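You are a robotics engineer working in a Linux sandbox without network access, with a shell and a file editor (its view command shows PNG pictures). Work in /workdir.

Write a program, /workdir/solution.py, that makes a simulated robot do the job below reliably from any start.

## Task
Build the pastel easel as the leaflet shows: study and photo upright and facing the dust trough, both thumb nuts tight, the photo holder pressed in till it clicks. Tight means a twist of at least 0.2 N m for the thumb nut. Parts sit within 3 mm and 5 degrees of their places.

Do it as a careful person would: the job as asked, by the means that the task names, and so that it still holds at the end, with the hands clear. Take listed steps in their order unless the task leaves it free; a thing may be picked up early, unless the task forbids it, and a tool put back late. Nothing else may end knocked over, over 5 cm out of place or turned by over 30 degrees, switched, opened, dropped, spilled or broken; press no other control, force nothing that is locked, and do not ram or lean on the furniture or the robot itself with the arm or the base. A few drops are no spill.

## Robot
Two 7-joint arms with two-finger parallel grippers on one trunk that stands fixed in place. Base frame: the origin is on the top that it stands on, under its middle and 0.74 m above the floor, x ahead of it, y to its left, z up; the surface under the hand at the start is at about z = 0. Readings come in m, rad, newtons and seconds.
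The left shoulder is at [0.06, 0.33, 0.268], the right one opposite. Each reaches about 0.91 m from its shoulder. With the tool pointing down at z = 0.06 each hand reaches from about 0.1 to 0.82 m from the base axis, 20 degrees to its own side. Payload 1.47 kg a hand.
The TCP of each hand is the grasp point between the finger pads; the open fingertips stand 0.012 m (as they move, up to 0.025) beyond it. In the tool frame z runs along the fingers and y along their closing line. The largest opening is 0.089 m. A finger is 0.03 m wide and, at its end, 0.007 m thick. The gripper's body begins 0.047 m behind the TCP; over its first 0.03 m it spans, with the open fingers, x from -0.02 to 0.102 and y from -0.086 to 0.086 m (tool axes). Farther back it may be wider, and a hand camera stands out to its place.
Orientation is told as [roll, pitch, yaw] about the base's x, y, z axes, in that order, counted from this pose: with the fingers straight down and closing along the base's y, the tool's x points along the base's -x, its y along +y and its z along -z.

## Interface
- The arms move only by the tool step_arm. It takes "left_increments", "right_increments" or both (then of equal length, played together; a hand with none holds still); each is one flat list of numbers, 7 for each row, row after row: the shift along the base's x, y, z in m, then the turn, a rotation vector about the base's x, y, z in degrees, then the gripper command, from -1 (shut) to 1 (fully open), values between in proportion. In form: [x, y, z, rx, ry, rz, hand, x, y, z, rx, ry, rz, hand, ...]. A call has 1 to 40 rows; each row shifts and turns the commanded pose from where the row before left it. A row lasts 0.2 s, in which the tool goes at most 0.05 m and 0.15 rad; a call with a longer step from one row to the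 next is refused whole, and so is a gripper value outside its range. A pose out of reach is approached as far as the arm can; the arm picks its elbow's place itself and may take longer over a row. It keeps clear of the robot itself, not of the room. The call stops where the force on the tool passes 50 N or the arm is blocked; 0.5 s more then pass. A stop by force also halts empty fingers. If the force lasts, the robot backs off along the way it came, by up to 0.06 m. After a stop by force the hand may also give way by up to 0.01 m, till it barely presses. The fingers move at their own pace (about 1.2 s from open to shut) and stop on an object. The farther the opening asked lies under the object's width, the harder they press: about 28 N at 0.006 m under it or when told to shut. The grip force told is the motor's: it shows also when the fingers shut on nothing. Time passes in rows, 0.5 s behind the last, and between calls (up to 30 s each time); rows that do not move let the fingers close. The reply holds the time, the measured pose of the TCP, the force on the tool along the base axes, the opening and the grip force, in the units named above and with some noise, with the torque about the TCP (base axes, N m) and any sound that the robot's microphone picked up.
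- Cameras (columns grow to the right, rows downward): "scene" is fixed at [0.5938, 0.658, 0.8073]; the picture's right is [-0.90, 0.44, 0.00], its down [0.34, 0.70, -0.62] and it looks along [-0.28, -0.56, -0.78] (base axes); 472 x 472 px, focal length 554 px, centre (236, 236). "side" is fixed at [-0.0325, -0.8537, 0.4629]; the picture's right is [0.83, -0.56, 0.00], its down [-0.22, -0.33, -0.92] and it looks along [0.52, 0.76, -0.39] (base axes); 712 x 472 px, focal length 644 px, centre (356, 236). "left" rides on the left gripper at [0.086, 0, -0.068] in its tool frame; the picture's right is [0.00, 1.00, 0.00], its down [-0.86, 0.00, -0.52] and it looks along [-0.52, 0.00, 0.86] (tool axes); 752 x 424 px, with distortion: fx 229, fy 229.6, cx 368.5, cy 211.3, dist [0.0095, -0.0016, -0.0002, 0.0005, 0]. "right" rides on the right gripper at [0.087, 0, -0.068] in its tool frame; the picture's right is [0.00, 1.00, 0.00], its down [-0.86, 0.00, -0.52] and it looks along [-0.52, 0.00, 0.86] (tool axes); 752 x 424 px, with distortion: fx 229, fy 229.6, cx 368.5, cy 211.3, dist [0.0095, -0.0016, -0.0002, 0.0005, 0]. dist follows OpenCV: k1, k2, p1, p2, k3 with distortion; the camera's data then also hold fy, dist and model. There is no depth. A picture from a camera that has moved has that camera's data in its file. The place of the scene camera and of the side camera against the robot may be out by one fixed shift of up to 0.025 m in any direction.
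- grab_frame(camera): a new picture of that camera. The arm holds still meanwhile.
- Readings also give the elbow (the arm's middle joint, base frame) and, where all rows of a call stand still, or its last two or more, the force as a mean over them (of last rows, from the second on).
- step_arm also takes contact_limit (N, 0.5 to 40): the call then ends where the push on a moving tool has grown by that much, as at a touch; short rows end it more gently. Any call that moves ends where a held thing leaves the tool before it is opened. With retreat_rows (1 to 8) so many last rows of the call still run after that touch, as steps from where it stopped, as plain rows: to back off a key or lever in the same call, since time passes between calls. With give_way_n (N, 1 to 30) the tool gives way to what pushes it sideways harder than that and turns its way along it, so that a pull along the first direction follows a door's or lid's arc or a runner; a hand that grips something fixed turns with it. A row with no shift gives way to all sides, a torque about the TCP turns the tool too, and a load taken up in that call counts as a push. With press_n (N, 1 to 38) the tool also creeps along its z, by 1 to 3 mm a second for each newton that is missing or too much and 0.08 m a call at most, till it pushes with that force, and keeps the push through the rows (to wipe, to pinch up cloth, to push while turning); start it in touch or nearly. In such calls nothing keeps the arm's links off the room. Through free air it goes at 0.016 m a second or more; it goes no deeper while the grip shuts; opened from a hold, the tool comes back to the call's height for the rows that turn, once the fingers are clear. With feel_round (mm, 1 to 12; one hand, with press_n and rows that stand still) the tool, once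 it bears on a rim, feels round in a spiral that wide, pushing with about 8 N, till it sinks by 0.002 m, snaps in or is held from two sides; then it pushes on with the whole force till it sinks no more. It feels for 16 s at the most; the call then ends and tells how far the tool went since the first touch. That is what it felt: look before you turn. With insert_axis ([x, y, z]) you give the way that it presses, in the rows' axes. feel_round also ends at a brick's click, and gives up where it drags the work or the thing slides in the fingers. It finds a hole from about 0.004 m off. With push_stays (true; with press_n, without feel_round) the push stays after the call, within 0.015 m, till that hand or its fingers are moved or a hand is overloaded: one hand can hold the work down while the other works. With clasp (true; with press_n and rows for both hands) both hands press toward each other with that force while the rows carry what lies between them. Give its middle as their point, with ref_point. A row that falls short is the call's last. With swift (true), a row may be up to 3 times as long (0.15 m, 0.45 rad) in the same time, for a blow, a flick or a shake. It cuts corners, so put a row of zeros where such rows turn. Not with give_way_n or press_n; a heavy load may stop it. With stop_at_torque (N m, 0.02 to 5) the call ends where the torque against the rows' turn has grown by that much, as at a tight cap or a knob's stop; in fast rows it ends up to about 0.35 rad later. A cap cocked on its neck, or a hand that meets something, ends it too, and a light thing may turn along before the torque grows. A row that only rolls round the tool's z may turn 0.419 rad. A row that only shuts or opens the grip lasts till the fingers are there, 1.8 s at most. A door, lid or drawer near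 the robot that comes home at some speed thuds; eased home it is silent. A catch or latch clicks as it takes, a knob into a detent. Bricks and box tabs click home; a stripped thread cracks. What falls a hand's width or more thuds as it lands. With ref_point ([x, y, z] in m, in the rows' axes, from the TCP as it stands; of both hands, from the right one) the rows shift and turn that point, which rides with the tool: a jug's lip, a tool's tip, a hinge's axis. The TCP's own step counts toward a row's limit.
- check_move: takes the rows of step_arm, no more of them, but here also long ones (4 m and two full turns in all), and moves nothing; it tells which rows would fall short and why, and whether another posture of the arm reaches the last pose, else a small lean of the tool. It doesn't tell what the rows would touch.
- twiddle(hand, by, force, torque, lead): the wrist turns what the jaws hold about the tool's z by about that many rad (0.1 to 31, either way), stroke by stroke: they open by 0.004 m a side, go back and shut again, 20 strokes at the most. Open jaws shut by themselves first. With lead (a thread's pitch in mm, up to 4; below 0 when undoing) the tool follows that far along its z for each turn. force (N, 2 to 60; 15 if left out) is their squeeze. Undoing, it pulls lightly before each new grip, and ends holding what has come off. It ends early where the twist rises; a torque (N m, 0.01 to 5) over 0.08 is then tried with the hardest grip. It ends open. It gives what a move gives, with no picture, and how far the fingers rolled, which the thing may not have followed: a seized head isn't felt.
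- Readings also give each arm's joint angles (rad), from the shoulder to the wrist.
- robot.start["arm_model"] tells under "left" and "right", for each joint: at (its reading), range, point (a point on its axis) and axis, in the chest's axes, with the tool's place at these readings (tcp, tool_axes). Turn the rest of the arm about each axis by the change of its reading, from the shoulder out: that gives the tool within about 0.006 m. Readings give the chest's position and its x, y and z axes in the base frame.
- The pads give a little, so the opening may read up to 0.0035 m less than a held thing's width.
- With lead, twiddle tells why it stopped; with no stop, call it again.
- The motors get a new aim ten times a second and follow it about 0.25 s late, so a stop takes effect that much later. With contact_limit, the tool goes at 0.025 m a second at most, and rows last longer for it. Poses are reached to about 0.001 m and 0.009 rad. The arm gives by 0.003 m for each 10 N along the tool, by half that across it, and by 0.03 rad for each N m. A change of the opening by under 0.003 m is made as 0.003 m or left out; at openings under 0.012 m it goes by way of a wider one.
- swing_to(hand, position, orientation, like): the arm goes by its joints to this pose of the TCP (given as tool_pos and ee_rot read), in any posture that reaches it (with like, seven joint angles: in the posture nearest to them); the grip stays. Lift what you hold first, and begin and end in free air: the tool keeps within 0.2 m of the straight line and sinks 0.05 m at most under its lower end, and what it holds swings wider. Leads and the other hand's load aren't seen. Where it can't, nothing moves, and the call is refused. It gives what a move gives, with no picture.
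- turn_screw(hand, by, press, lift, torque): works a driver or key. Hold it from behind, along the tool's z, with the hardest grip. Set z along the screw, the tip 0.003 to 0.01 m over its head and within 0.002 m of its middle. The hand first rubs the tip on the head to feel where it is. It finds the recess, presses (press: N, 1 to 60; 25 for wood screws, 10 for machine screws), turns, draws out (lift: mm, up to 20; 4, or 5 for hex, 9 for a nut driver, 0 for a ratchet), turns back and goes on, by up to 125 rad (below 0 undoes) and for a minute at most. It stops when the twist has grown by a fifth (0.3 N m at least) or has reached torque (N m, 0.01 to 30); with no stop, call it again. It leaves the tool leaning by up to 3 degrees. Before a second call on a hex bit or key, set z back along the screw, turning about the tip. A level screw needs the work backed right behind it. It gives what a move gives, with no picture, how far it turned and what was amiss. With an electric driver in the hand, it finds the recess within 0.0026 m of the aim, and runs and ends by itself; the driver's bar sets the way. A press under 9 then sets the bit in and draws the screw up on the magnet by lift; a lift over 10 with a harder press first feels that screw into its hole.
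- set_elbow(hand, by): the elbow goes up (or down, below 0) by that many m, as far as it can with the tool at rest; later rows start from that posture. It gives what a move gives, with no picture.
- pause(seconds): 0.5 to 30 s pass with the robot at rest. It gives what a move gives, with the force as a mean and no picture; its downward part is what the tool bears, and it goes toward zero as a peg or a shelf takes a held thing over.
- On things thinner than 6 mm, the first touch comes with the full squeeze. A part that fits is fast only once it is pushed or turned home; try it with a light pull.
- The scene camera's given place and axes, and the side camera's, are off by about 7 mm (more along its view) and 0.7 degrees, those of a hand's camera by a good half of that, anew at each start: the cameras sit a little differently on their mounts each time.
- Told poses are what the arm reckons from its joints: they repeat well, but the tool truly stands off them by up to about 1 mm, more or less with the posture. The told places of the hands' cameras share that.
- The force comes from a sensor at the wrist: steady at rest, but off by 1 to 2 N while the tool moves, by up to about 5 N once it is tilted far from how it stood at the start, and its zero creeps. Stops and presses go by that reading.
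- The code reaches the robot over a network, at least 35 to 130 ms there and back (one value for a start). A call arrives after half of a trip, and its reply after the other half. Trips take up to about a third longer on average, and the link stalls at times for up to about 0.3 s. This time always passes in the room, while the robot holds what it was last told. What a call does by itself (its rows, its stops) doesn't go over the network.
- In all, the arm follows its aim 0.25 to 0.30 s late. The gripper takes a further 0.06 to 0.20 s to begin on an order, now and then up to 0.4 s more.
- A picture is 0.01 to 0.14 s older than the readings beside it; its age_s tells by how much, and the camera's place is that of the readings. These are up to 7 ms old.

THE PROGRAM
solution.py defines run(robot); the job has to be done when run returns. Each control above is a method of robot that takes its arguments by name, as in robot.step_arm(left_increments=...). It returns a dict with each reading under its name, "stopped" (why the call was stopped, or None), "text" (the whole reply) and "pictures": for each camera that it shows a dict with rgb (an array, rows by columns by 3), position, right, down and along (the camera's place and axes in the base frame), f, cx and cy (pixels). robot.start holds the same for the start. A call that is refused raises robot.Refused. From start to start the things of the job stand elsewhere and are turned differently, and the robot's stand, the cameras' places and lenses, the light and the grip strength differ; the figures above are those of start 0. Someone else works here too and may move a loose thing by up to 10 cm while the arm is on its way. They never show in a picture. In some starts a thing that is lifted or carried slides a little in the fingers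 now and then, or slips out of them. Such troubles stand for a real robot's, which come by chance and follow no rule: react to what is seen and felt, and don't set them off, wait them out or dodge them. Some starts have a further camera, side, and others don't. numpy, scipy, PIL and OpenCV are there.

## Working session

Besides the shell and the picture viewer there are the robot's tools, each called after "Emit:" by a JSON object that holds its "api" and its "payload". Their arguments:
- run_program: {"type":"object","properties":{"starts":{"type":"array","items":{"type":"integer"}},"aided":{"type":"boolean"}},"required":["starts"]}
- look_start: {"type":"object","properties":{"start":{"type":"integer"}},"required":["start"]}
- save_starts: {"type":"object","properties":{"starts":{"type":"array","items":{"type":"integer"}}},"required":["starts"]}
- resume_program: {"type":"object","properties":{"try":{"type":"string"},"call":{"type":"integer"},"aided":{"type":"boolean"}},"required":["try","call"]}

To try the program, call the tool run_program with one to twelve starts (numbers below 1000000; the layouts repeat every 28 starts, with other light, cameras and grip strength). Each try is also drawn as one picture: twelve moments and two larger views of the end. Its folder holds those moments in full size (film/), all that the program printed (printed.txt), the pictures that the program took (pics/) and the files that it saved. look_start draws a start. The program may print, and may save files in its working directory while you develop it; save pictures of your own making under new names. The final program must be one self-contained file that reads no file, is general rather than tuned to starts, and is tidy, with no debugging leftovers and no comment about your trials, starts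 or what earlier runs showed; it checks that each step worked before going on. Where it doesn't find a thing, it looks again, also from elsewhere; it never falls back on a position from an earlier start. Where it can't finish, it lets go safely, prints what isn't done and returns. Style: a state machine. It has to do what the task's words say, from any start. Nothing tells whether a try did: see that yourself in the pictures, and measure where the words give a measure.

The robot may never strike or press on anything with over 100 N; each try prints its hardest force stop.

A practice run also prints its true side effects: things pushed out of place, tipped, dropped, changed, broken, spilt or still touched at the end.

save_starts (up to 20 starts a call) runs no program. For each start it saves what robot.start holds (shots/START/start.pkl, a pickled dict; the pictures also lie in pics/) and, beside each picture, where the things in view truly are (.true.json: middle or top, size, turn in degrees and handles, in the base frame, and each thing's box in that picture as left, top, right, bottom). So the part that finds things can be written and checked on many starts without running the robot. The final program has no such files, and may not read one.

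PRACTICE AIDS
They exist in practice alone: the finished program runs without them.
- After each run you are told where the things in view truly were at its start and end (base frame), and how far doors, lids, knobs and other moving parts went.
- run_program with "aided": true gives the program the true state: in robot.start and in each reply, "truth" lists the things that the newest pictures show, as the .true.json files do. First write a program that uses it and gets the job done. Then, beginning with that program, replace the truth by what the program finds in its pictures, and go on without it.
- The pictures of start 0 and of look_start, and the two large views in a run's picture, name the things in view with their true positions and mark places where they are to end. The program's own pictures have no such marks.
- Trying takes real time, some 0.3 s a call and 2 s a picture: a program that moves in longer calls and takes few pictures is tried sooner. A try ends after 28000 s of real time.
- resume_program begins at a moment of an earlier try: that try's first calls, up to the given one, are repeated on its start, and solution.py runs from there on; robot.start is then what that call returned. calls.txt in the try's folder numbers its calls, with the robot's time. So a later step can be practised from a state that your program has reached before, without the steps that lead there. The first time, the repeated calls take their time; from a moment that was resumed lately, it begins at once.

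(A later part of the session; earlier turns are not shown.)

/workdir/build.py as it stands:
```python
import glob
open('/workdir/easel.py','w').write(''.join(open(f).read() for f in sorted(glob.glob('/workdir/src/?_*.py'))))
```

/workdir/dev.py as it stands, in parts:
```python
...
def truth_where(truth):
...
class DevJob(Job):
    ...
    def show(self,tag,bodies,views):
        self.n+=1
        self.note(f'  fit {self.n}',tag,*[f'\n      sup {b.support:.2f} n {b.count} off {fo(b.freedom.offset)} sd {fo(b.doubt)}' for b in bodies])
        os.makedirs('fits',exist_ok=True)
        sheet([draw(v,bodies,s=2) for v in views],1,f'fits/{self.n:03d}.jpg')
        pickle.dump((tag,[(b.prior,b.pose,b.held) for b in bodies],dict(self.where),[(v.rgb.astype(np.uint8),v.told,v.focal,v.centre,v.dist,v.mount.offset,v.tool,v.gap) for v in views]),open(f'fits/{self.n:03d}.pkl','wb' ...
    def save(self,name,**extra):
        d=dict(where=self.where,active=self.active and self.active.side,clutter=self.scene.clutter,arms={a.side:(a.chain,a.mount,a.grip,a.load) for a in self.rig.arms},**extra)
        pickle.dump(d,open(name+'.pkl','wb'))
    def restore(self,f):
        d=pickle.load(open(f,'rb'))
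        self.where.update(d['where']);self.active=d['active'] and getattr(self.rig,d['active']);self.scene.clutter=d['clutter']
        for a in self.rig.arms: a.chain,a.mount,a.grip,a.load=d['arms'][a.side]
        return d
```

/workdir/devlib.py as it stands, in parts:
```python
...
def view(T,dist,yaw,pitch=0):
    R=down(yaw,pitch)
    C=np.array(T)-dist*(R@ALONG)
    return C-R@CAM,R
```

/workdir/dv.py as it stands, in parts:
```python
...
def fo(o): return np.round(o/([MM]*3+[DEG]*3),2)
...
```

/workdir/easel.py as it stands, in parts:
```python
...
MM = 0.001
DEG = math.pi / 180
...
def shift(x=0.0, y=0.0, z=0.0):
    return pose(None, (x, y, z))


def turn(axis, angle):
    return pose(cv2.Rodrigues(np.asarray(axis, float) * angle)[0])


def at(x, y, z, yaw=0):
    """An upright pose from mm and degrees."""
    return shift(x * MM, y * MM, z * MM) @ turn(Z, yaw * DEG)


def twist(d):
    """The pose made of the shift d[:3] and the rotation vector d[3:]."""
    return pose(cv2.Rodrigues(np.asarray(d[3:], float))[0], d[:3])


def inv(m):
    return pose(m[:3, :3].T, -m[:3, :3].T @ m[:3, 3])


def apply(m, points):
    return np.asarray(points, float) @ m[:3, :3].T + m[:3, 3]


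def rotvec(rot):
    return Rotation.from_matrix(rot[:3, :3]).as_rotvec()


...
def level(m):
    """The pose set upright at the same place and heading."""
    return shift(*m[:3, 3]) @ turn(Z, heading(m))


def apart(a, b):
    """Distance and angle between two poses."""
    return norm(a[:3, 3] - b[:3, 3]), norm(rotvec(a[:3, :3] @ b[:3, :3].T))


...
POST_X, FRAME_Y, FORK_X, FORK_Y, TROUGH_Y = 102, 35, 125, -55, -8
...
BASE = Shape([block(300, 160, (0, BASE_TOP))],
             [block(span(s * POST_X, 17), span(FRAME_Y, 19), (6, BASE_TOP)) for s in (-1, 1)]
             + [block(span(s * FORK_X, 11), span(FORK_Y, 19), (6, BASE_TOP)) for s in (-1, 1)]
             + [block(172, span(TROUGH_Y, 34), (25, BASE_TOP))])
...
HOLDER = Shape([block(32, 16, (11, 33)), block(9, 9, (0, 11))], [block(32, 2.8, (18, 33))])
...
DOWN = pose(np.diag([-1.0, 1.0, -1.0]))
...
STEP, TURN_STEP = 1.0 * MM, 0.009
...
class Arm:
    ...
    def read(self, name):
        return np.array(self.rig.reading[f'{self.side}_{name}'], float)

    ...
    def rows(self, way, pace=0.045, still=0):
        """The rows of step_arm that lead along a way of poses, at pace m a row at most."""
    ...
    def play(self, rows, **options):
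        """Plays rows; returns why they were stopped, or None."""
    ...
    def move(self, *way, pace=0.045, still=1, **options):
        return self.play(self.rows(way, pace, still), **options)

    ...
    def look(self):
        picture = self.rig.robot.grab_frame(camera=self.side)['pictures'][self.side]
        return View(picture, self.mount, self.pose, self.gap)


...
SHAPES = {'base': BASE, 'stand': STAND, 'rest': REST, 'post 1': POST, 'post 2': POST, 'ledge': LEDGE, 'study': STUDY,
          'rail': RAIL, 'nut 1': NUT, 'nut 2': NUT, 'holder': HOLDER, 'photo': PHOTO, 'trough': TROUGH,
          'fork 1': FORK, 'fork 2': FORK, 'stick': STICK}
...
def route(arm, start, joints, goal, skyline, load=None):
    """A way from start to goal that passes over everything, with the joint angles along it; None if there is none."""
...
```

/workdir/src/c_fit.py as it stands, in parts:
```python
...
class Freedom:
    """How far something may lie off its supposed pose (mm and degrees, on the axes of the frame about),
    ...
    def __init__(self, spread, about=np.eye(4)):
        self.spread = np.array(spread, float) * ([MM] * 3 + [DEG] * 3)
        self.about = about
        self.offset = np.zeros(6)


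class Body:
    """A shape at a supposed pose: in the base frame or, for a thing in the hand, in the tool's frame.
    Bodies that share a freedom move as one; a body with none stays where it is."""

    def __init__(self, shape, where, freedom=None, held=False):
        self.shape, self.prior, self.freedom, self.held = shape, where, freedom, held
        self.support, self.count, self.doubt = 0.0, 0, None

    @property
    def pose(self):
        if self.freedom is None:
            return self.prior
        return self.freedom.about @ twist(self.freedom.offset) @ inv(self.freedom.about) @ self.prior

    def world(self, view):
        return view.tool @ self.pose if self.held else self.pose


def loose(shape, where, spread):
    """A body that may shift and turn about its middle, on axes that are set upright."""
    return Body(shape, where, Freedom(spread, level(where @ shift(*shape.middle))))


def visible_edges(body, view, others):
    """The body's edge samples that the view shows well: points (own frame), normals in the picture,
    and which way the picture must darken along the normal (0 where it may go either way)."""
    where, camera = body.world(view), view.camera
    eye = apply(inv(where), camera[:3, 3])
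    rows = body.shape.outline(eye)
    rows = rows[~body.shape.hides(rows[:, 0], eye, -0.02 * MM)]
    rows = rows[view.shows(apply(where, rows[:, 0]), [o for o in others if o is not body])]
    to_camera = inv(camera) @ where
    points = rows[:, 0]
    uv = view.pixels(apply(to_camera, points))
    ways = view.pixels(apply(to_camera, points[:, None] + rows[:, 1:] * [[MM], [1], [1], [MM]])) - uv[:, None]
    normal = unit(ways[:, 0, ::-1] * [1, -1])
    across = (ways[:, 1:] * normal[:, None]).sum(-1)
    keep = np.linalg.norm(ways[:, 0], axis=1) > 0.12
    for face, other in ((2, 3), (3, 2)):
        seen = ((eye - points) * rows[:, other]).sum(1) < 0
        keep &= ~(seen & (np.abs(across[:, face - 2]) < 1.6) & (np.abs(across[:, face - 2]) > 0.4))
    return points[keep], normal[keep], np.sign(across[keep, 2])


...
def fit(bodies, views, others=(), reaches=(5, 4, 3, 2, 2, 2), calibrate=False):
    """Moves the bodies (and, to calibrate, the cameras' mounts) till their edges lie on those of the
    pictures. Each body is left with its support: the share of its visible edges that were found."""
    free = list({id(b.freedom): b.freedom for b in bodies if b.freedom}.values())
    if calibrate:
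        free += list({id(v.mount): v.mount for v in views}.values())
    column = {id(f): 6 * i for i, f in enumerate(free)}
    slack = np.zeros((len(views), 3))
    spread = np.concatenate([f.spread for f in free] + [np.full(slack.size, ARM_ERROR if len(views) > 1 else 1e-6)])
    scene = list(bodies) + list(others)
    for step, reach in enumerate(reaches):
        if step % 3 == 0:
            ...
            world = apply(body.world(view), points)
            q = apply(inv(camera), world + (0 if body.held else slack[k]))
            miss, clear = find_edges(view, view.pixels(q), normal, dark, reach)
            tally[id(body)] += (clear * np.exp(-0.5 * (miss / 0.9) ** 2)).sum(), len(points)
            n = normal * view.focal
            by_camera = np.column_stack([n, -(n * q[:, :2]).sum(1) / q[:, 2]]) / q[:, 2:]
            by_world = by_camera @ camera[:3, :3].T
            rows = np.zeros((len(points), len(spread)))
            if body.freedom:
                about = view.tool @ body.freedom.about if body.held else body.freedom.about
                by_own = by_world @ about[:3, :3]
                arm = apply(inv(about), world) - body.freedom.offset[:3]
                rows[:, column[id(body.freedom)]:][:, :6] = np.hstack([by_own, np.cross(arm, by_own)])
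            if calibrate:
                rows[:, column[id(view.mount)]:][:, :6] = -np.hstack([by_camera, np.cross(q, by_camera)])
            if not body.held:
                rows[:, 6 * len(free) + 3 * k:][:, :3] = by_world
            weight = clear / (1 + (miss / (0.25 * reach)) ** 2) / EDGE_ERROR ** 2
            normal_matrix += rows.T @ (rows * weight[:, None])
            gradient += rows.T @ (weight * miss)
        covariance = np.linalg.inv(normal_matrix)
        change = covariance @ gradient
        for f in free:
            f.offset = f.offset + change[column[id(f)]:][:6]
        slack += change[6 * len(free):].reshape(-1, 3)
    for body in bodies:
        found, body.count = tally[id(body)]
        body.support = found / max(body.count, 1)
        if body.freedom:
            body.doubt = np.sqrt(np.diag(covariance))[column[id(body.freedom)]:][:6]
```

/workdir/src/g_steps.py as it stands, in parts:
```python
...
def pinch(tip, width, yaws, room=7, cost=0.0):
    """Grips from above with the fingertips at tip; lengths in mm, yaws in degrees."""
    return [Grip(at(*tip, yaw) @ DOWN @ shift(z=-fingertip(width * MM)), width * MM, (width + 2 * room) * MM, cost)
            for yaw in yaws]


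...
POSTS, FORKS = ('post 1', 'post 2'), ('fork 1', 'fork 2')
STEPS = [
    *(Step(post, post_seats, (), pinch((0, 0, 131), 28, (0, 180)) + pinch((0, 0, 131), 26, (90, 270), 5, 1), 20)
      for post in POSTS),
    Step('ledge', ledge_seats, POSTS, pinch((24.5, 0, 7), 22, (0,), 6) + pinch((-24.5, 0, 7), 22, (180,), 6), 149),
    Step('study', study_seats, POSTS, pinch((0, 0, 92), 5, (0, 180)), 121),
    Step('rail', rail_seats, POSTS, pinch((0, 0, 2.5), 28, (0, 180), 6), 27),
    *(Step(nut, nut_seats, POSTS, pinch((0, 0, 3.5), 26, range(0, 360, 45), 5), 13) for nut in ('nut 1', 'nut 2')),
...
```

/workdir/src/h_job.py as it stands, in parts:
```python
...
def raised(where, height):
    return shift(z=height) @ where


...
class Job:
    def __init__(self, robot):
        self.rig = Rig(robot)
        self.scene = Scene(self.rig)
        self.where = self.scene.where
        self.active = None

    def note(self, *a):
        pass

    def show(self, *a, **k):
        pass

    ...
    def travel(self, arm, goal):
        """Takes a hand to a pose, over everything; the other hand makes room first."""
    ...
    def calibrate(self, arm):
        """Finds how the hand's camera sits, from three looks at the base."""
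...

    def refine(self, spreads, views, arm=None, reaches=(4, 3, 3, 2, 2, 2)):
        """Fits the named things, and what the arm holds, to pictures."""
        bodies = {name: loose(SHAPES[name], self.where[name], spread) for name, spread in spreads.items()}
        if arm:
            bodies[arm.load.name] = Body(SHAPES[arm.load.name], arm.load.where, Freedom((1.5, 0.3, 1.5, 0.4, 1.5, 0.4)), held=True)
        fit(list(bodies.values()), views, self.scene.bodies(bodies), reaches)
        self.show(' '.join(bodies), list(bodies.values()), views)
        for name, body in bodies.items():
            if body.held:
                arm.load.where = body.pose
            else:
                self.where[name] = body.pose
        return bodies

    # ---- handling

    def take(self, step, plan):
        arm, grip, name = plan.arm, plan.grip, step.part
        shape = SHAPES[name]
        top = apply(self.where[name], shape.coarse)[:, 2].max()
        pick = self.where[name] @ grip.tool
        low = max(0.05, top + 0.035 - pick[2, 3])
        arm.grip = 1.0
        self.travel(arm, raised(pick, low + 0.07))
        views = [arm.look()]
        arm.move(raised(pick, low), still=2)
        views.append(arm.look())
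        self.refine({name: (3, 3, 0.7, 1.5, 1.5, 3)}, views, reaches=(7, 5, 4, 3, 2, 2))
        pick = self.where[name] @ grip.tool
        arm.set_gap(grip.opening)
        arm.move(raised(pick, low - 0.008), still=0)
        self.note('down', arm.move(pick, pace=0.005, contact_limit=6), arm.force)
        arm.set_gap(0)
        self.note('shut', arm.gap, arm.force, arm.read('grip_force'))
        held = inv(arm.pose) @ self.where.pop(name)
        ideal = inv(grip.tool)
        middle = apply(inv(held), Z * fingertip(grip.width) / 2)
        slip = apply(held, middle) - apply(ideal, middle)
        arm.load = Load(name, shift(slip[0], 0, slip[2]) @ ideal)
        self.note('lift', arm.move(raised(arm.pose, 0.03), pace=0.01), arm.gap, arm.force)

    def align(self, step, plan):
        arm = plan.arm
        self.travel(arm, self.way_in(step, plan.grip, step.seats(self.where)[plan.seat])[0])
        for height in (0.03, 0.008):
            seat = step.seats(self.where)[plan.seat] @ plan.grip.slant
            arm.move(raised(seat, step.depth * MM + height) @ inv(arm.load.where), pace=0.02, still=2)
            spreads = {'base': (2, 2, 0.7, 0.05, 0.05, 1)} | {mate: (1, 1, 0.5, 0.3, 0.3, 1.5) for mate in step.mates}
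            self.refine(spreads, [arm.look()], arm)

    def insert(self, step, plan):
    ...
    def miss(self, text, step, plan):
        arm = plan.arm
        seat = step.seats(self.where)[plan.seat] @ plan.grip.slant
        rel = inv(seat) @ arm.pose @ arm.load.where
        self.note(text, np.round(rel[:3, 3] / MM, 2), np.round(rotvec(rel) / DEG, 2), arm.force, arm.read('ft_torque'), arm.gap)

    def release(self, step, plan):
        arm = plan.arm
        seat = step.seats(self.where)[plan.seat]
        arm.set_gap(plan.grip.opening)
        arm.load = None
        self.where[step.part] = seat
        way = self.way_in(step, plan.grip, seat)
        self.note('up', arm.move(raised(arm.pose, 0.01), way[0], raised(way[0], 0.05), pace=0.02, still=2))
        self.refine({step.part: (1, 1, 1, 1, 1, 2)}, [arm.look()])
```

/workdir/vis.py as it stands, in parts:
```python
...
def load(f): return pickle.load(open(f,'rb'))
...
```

View /workdir/tmp/a.png

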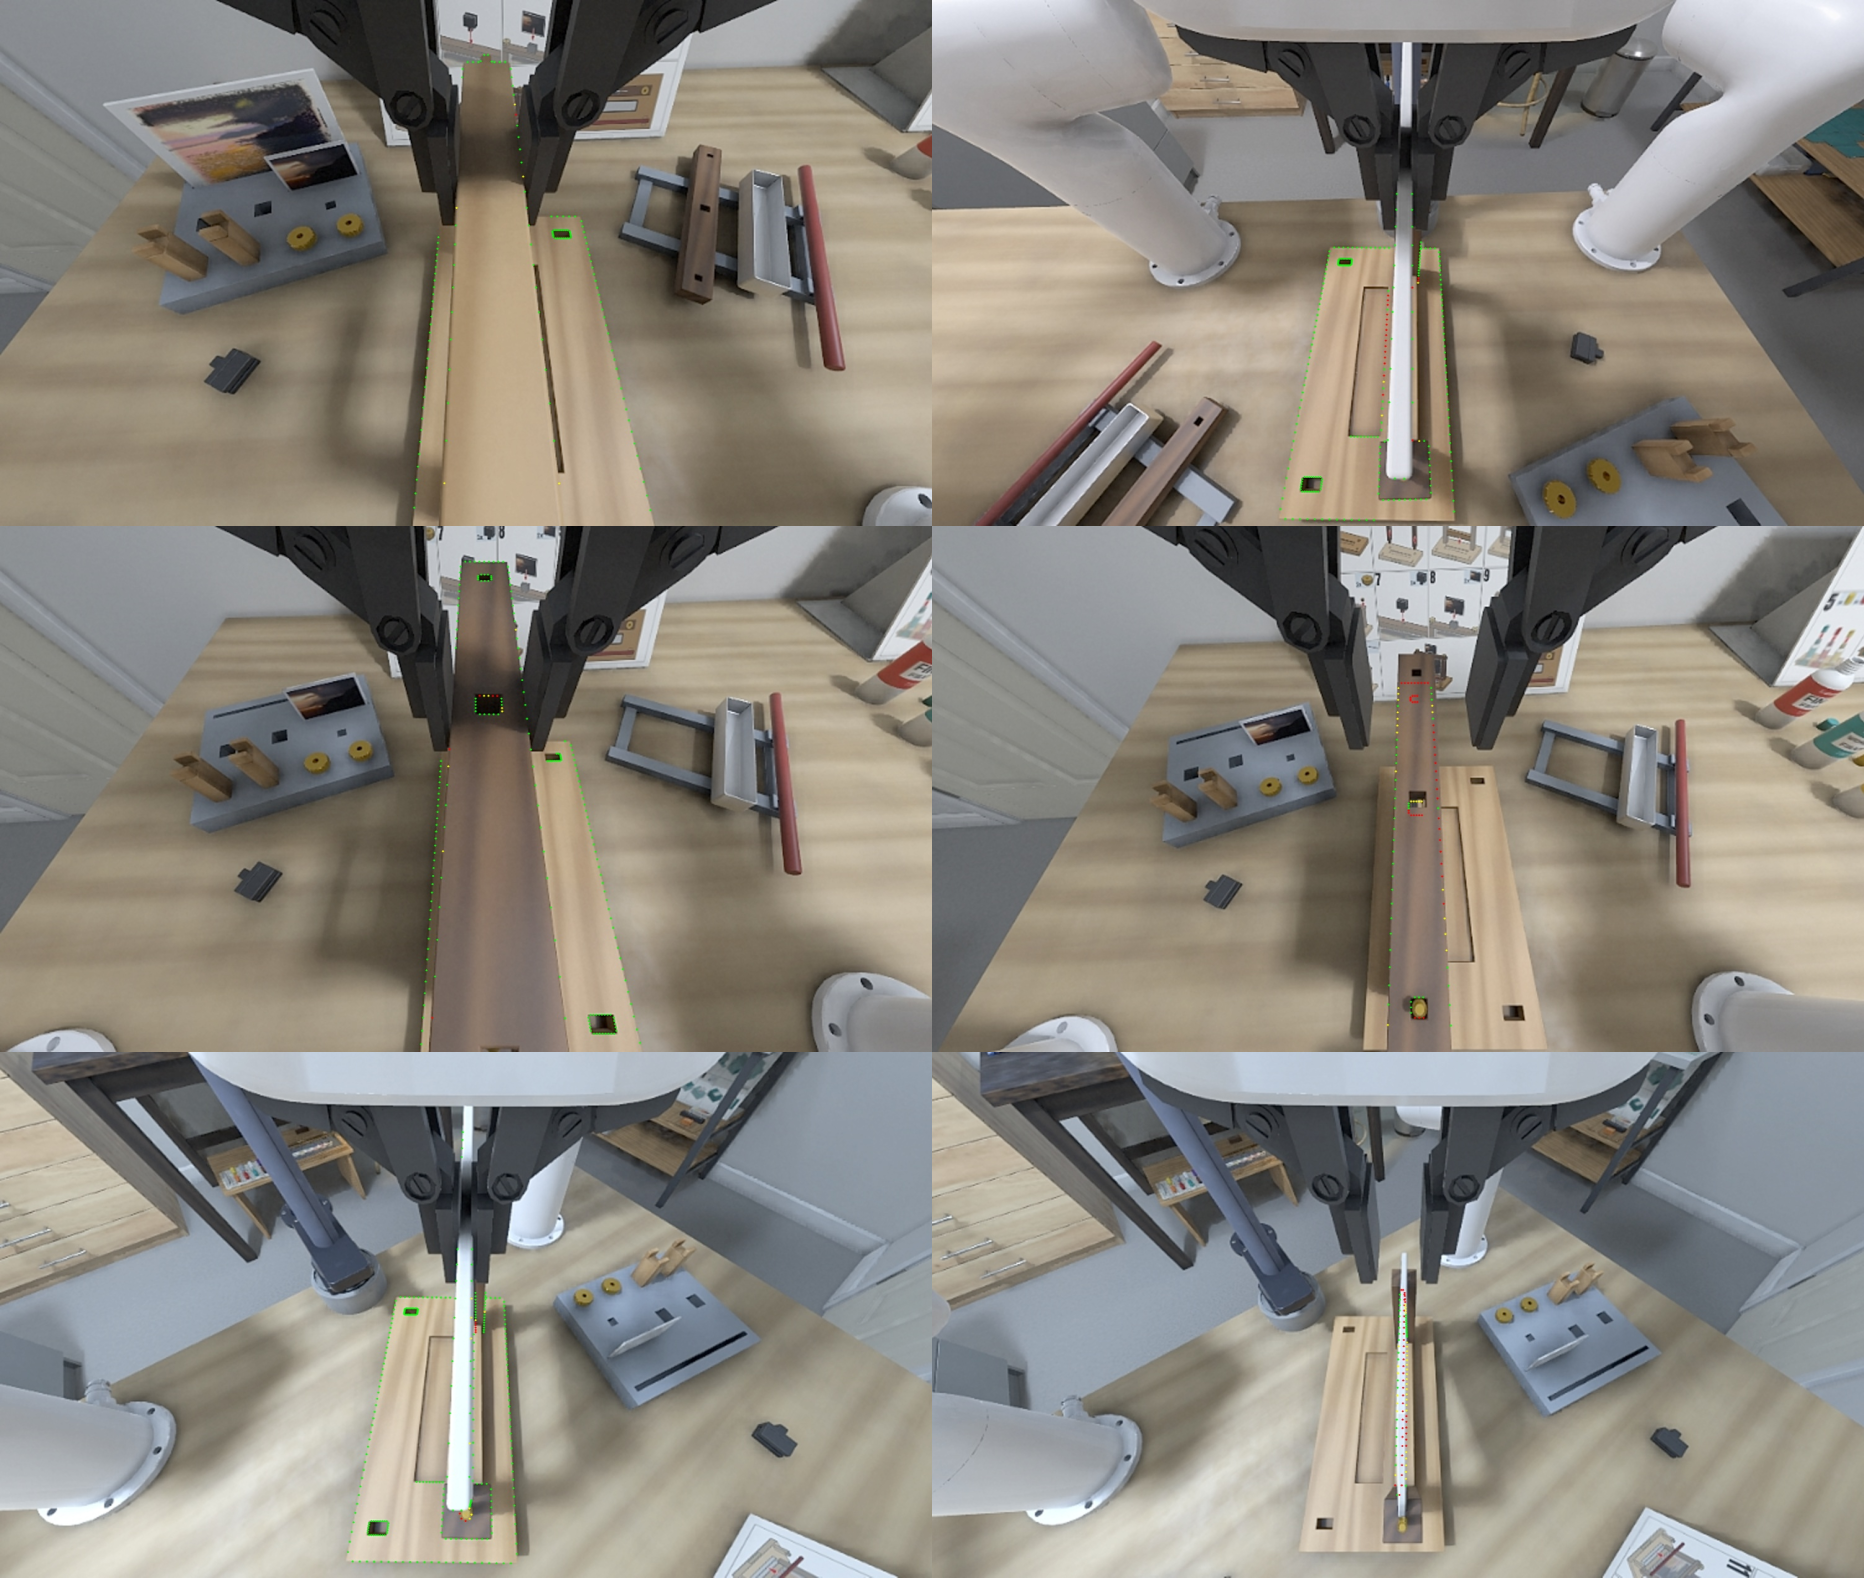

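```bash
cd /workdir; python - <<'E'
s=open('src/c_fit.py').read()
a=s.index('class Body:');b=s.index('def visible_edges')
s=s[:a]+'''class Body:
    """A shape at a supposed pose: in the base frame or, for a thing in the hand, in the tool's frame.
    Bodies that share a freedom move as one; a body with none stays where it is."""

    def __init__(self, shape, where, *freedoms, held=False):
        self.shape, self.prior, self.freedoms, self.held = shape, where, freedoms, held
        self.support, self.count = 0.0, 0

    @property
    def pose(self):
        where = self.prior
        for freedom in self.freedoms:
            where = freedom.about @ twist(freedom.offset) @ inv(freedom.about) @ where
        return where

    def world(self, view):
        return view.tool @ self.pose if self.held else self.pose


def loose(shape, where, spread, *shared):
    """A body that may shift and turn about its middle, on axes that are set upright."""
    return Body(shape, where, Freedom(spread, level(where @ shift(*shape.middle))), *shared)


'''+s[b:]
s=s.replace("free = list({id(b.freedom): b.freedom for b in bodies if b.freedom}.values())","free = list({id(f): f for b in bodies for f in b.freedoms}.values())")
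s=s.replace("""            if body.freedom:
                about = view.tool @ body.freedom.about if body.held else body.freedom.about
                by_own = by_world @ about[:3, :3]
                arm = apply(inv(about), world) - body.freedom.offset[:3]
                rows[:, column[id(body.freedom)]:][:, :6]""","""            for freedom in body.freedoms:
                about = view.tool @ freedom.about if body.held else freedom.about
                by_own = by_world @ about[:3, :3]
                arm = apply(inv(about), world) - freedom.offset[:3]
                rows[:, column[id(freedom)]:][:, :6]""")
s=s.replace("""        if body.freedom:
            body.doubt = np.sqrt(np.diag(covariance))[column[id(body.freedom)]:][:6]
""","""    for f in free:
        f.doubt = np.sqrt(np.diag(covariance))[column[id(f)]:][:6]
""")
s=s.replace("        self.about = about\n        self.offset = np.zeros(6)\n\n\nclass Body","        self.about = about\n        self.offset, self.doubt = np.zeros(6), self.spread\n\n\nclass Body")
open('src/c_fit.py','w').write(s)

s=open('src/h_job.py').read()
a=s.index('    def refine(');b=s.index('    # ---- handling')
s=s[:a]+'''    def refine(self, bodies, views, arm=None, reaches=(4, 3, 3, 2, 2, 2)):
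        """Fits named bodies, and what the arm holds, to pictures."""
        if arm:
            bodies[arm.load.name] = Body(SHAPES[arm.load.name], arm.load.where, Freedom((1.5, 0.3, 1.5, 0.4, 1.5, 0.4)), held=True)
        fit(list(bodies.values()), views, self.scene.bodies(bodies), reaches)
        self.show(' '.join(bodies), list(bodies.values()), views)
        for name, body in bodies.items():
            if body.held:
                arm.load.where = body.pose
            else:
                self.where[name] = body.pose
        return bodies

    def easel(self, play):
        """The base and the parts on it as bodies that move as one, each with so much of its play."""
        whole = Freedom((2, 2, 1, 0.15, 0.15, 1), self.where['base'])
        bodies = {'base': Body(BASE, self.where['base'], whole)}
        for name in self.built:
            where = self.where[name]
            spread = (0.4, 0.4, 0.2, 0.6, 0.6, 2) if name in POSTS else (1, 1, 0.5, 0.5, 0.5, 0.7)
            bodies[name] = Body(SHAPES[name], where, Freedom(np.array(spread) * play, where), whole)
        return bodies

    def inspect(self, arm):
        frame = self.where['base'] @ at(0, FRAME_Y, 320)
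        poses = [frame @ at(0, 0, 0, yaw) @ DOWN for yaw in (90, 270)]
        arm.grip = 1.0
        skyline = self.scene.skyline()
        ways = [route(arm, arm.pose, arm.joints, p, skyline) for p in poses]
        self.travel(arm, min((w for w in ways if w), key=lambda w: len(w[0]))[0][-1])
        self.refine(self.easel(1.0), [arm.look()], reaches=(5, 4, 3, 3, 2, 2))

'''+s[b:]
s=s.replace("self.refine({name: (3, 3, 0.7, 1.5, 1.5, 3)}, views","self.refine({name: loose(shape, self.where[name], (3, 3, 0.7, 1.5, 1.5, 3))}, views")
s=s.replace("""            spreads = {'base': (2, 2, 0.7, 0.05, 0.05, 1)} | {mate: (1, 1, 0.5, 0.3, 0.3, 1.5) for mate in step.mates}
            self.refine(spreads, [arm.look()], arm)""","""            self.refine(self.easel(0.25), [arm.look()], arm, reaches=(5, 4, 3, 3, 2, 2))""")
s=s.replace("""        self.refine({step.part: (1, 1, 1, 1, 1, 2)}, [arm.look()])""","""        self.built.append(step.part)
        self.inspect(arm)""")
s=s.replace("raised(way[0], 0.05), pace=0.02, still=2))","pace=0.02, still=0))")
s=s.replace("        self.active = None\n\n    def note","        self.active = None\n        self.built = []\n\n    def note")
open('src/h_job.py','w').write(s)
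s=open('src/g_steps.py').read()
s=s.replace("pinch((0, 0, 92), 5, (0, 180))","pinch((-28, 0, 92), 5, (0,)) + pinch((28, 0, 92), 5, (180,))")
s=s.replace("pinch((0, 0, 2.5), 28, (0, 180), 6)","pinch((-22, 0, 2.5), 28, (0,), 6) + pinch((22, 0, 2.5), 28, (180,), 6)")
open('src/g_steps.py','w').write(s)
s=open('dev.py').read()
s=s.replace("""*[f'\\n      sup {b.support:.2f} n {b.count} off {fo(b.freedom.offset)} sd {fo(b.doubt)}' for b in bodies]""","""*[f'\\n      sup {b.support:.2f} n {b.count:3.0f} off {fo(b.freedoms[0].offset)} sd {fo(b.freedoms[0].doubt)}' for b in bodies]""")
s=s.replace("d=dict(where=self.where,","d=dict(built=self.built,where=self.where,").replace("self.where.update(d['where']);","self.where.update(d['where']);self.built=d['built'];")
s=s.replace("def save(self,name,**extra):","def save(self,name,**extra):\n        self.note('SAVE',name,'time',self.rig.reading['time_s'])")
open('dev.py','w').write(s)
E
python build.py
cat > solution.py <<'E'
import sys,traceback
sys.path.insert(0,'/workdir')
from dev import *
def lattice(arm,goal):
    here=arm.pose; rel=inv(here)@goal
    r=np.round(rotvec(rel)/TURN_STEP)*TURN_STEP
    return here@twist(np.r_[np.round(rel[:3,3]/STEP)*STEP,r])
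def probe(job,step,plan,dx,dy):
    arm=plan.arm
    seat=step.seats(job.where)[plan.seat]
    goal=raised(seat@at(dx,dy,0),step.depth*MM+0.003)@inv(arm.load.where)
    arm.move(lattice(arm,goal),pace=0.01,still=1)
    job.miss(f'aim {dx} {dy}',step,plan)
    start=arm.pose
    st=arm.move(start@shift(z=0.012),pace=0.001,contact_limit=2,still=0)
    job.miss('   '+('TOUCH' if st else 'free'),step,plan)
    arm.move(arm.pose@shift(z=-round(apart(arm.pose,start)[0],3)-0.002),pace=0.005,still=1)
def run(robot):
    job=DevJob(robot); rig=job.rig
    job.where.update(truth_where(robot.start['truth']))
    job.where['holder']=job.where['holder']@turn(X,90*DEG)@shift(*-HOLDER.middle)
    job.active=rig.left
    job.calibrate(rig.right)
    job.calibrate(rig.left)
    for i,step in enumerate(STEPS[:5]):
        job.save(f'state{i}'); job.note('=== step',i,step.part)
        plan=job.plan(step); arm=plan.arm
        job.take(step,plan); job.align(step,plan); job.save(f'aligned{i}',plan=(arm.side,plan.grip,plan.seat))
        if i>=2:
            for dx,dy in ((0,0),(0,1),(0,-1),(1,0),(-1,0),(0,2),(0,-2),(2,0),(-2,0),(0,3),(3,0)): probe(job,step,plan,dx,dy)
            job.align(step,plan)
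        job.insert(step,plan)
        job.release(step,plan)
    job.save('state5')
E
```

```text
(no output)
```

Emit:
{"api": "run_program", "payload": {"starts": [10,11], "aided": true}}

```text
start 10: the program ran to its end; ended at 442 s after 270 calls; force stops 0; side effects: none; picture: runs/012_start10/film.png
truly, at the start (base frame, m): easel base middle [0.244, 0.012, 0.015], turned -38.0 degrees; grooved post middle [0.348, 0.393, 0.104], turned -103.0 degrees; hand rest fork middle [0.285, 0.408, 0.046], turned -103.0 degrees; grooved post middle [0.335, 0.335, 0.104], turned 77.0 degrees; hand rest fork middle [0.274, 0.359, 0.046], turned -103.0 degrees; mounted sunset study middle [0.401, 0.305, 0.066], turned -103.0 degrees; ledge rail middle [0.387, -0.217, 0.026], turned -3.0 degrees; top rail middle [0.356, -0.293, 0.019], turned 9.0 degrees; small photo card middle [0.339, 0.259, 0.044], turned -103.0 degrees; dust trough middle [0.365, -0.352, 0.023], turned 9.0 degrees; red hand rest stick middle [0.373, -0.408, 0.018], turned 9.0 degrees; thumb nut middle [0.257, 0.306, 0.033], turned -103.0 degrees; thumb nut middle [0.246, 0.257, 0.033], turned -103.0 degrees; photo holder middle [0.515, 0.308, 0.008], turned 2.0 degrees; grey parts stand middle [0.327, 0.321, 0.017], turned -103.0 degrees; easel leaflet middle [0.641, 0.004, 0.133], turned -87.0 degrees
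truly, at the end (base frame, m): easel base middle [0.244, 0.012, 0.015], turned -38.0 degrees; grooved post middle [0.346, -0.022, 0.108], turned 142.0 degrees; hand rest fork middle [0.285, 0.408, 0.046], turned -103.0 degrees; grooved post middle [0.185, 0.102, 0.108], turned -38.0 degrees; hand rest fork middle [0.274, 0.359, 0.046], turned -103.0 degrees; mounted sunset study middle [0.266, 0.04, 0.118], turned -38.0 degrees; ledge rail middle [0.265, 0.04, 0.044], turned -38.0 degrees; top rail middle [0.266, 0.04, 0.187], turned 142.0 degrees; small photo card middle [0.339, 0.259, 0.044], turned -103.0 degrees; dust trough middle [0.365, -0.352, 0.023], turned 9.0 degrees; red hand rest stick middle [0.373, -0.408, 0.018], turned 9.0 degrees; thumb nut middle [0.257, 0.306, 0.033], turned -103.0 degrees; thumb nut middle [0.246, 0.258, 0.033], turned -103.0 degrees; photo holder middle [0.515, 0.308, 0.008], turned 2.0 degrees; grey parts stand middle [0.327, 0.321, 0.017], turned -103.0 degrees; easel leaflet middle [0.641, 0.004, 0.133], turned -87.0 degrees

start 11: the program ran to its end; ended at 413 s after 265 calls; force stops 0; side effects: none; picture: runs/012_start11/film.png
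truly, at the start (base frame, m): easel base middle [0.232, -0.045, 0.015], turned -3.0 degrees; grooved post middle [0.392, 0.293, 0.104], turned -72.0 degrees; hand rest fork middle [0.33, 0.273, 0.046], turned -72.0 degrees; grooved post middle [0.41, 0.235, 0.104], turned 108.0 degrees; hand rest fork middle [0.345, 0.225, 0.046], turned -72.0 degrees; mounted sunset study middle [0.482, 0.243, 0.066], turned -72.0 degrees; ledge rail middle [0.412, -0.233, 0.026], turned -28.0 degrees; top rail middle [0.385, -0.283, 0.019], turned -28.0 degrees; small photo card middle [0.452, 0.172, 0.044], turned -72.0 degrees; dust trough middle [0.357, -0.336, 0.023], turned -28.0 degrees; red hand rest stick middle [0.33, -0.386, 0.018], turned -28.0 degrees; thumb nut middle [0.357, 0.171, 0.033], turned -72.0 degrees; thumb nut middle [0.373, 0.124, 0.033], turned -72.0 degrees; photo holder middle [0.234, 0.219, 0.008], turned -27.0 degrees; grey batten rest middle [0.372, -0.308, 0.009], turned -118.0 degrees; grey parts stand middle [0.41, 0.22, 0.017], turned -72.0 degrees
truly, at the end (base frame, m): easel base middle [0.232, -0.045, 0.015], turned -3.0 degrees; grooved post middle [0.342, -0.015, 0.109], turned 177.0 degrees; hand rest fork middle [0.33, 0.273, 0.046], turned -72.0 degrees; grooved post middle [0.123, -0.004, 0.111], turned -3.0 degrees; hand rest fork middle [0.345, 0.225, 0.046], turned -72.0 degrees; mounted sunset study middle [0.235, -0.01, 0.137], turned -3.0 degrees; ledge rail middle [0.232, 0.001, 0.062], turned -3.0 degrees; top rail middle [0.23, -0.06, 0.044], turned -3.0 degrees; small photo card middle [0.452, 0.172, 0.044], turned -72.0 degrees; dust trough middle [0.357, -0.336, 0.023], turned -28.0 degrees; red hand rest stick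 middle [0.33, -0.386, 0.018], turned -28.0 degrees; thumb nut middle [0.357, 0.171, 0.033], turned -72.0 degrees; thumb nut middle [0.373, 0.124, 0.033], turned -72.0 degrees; photo holder middle [0.234, 0.219, 0.008], turned -27.0 degrees; grey parts stand middle [0.41, 0.22, 0.017], turned -72.0 degrees
```

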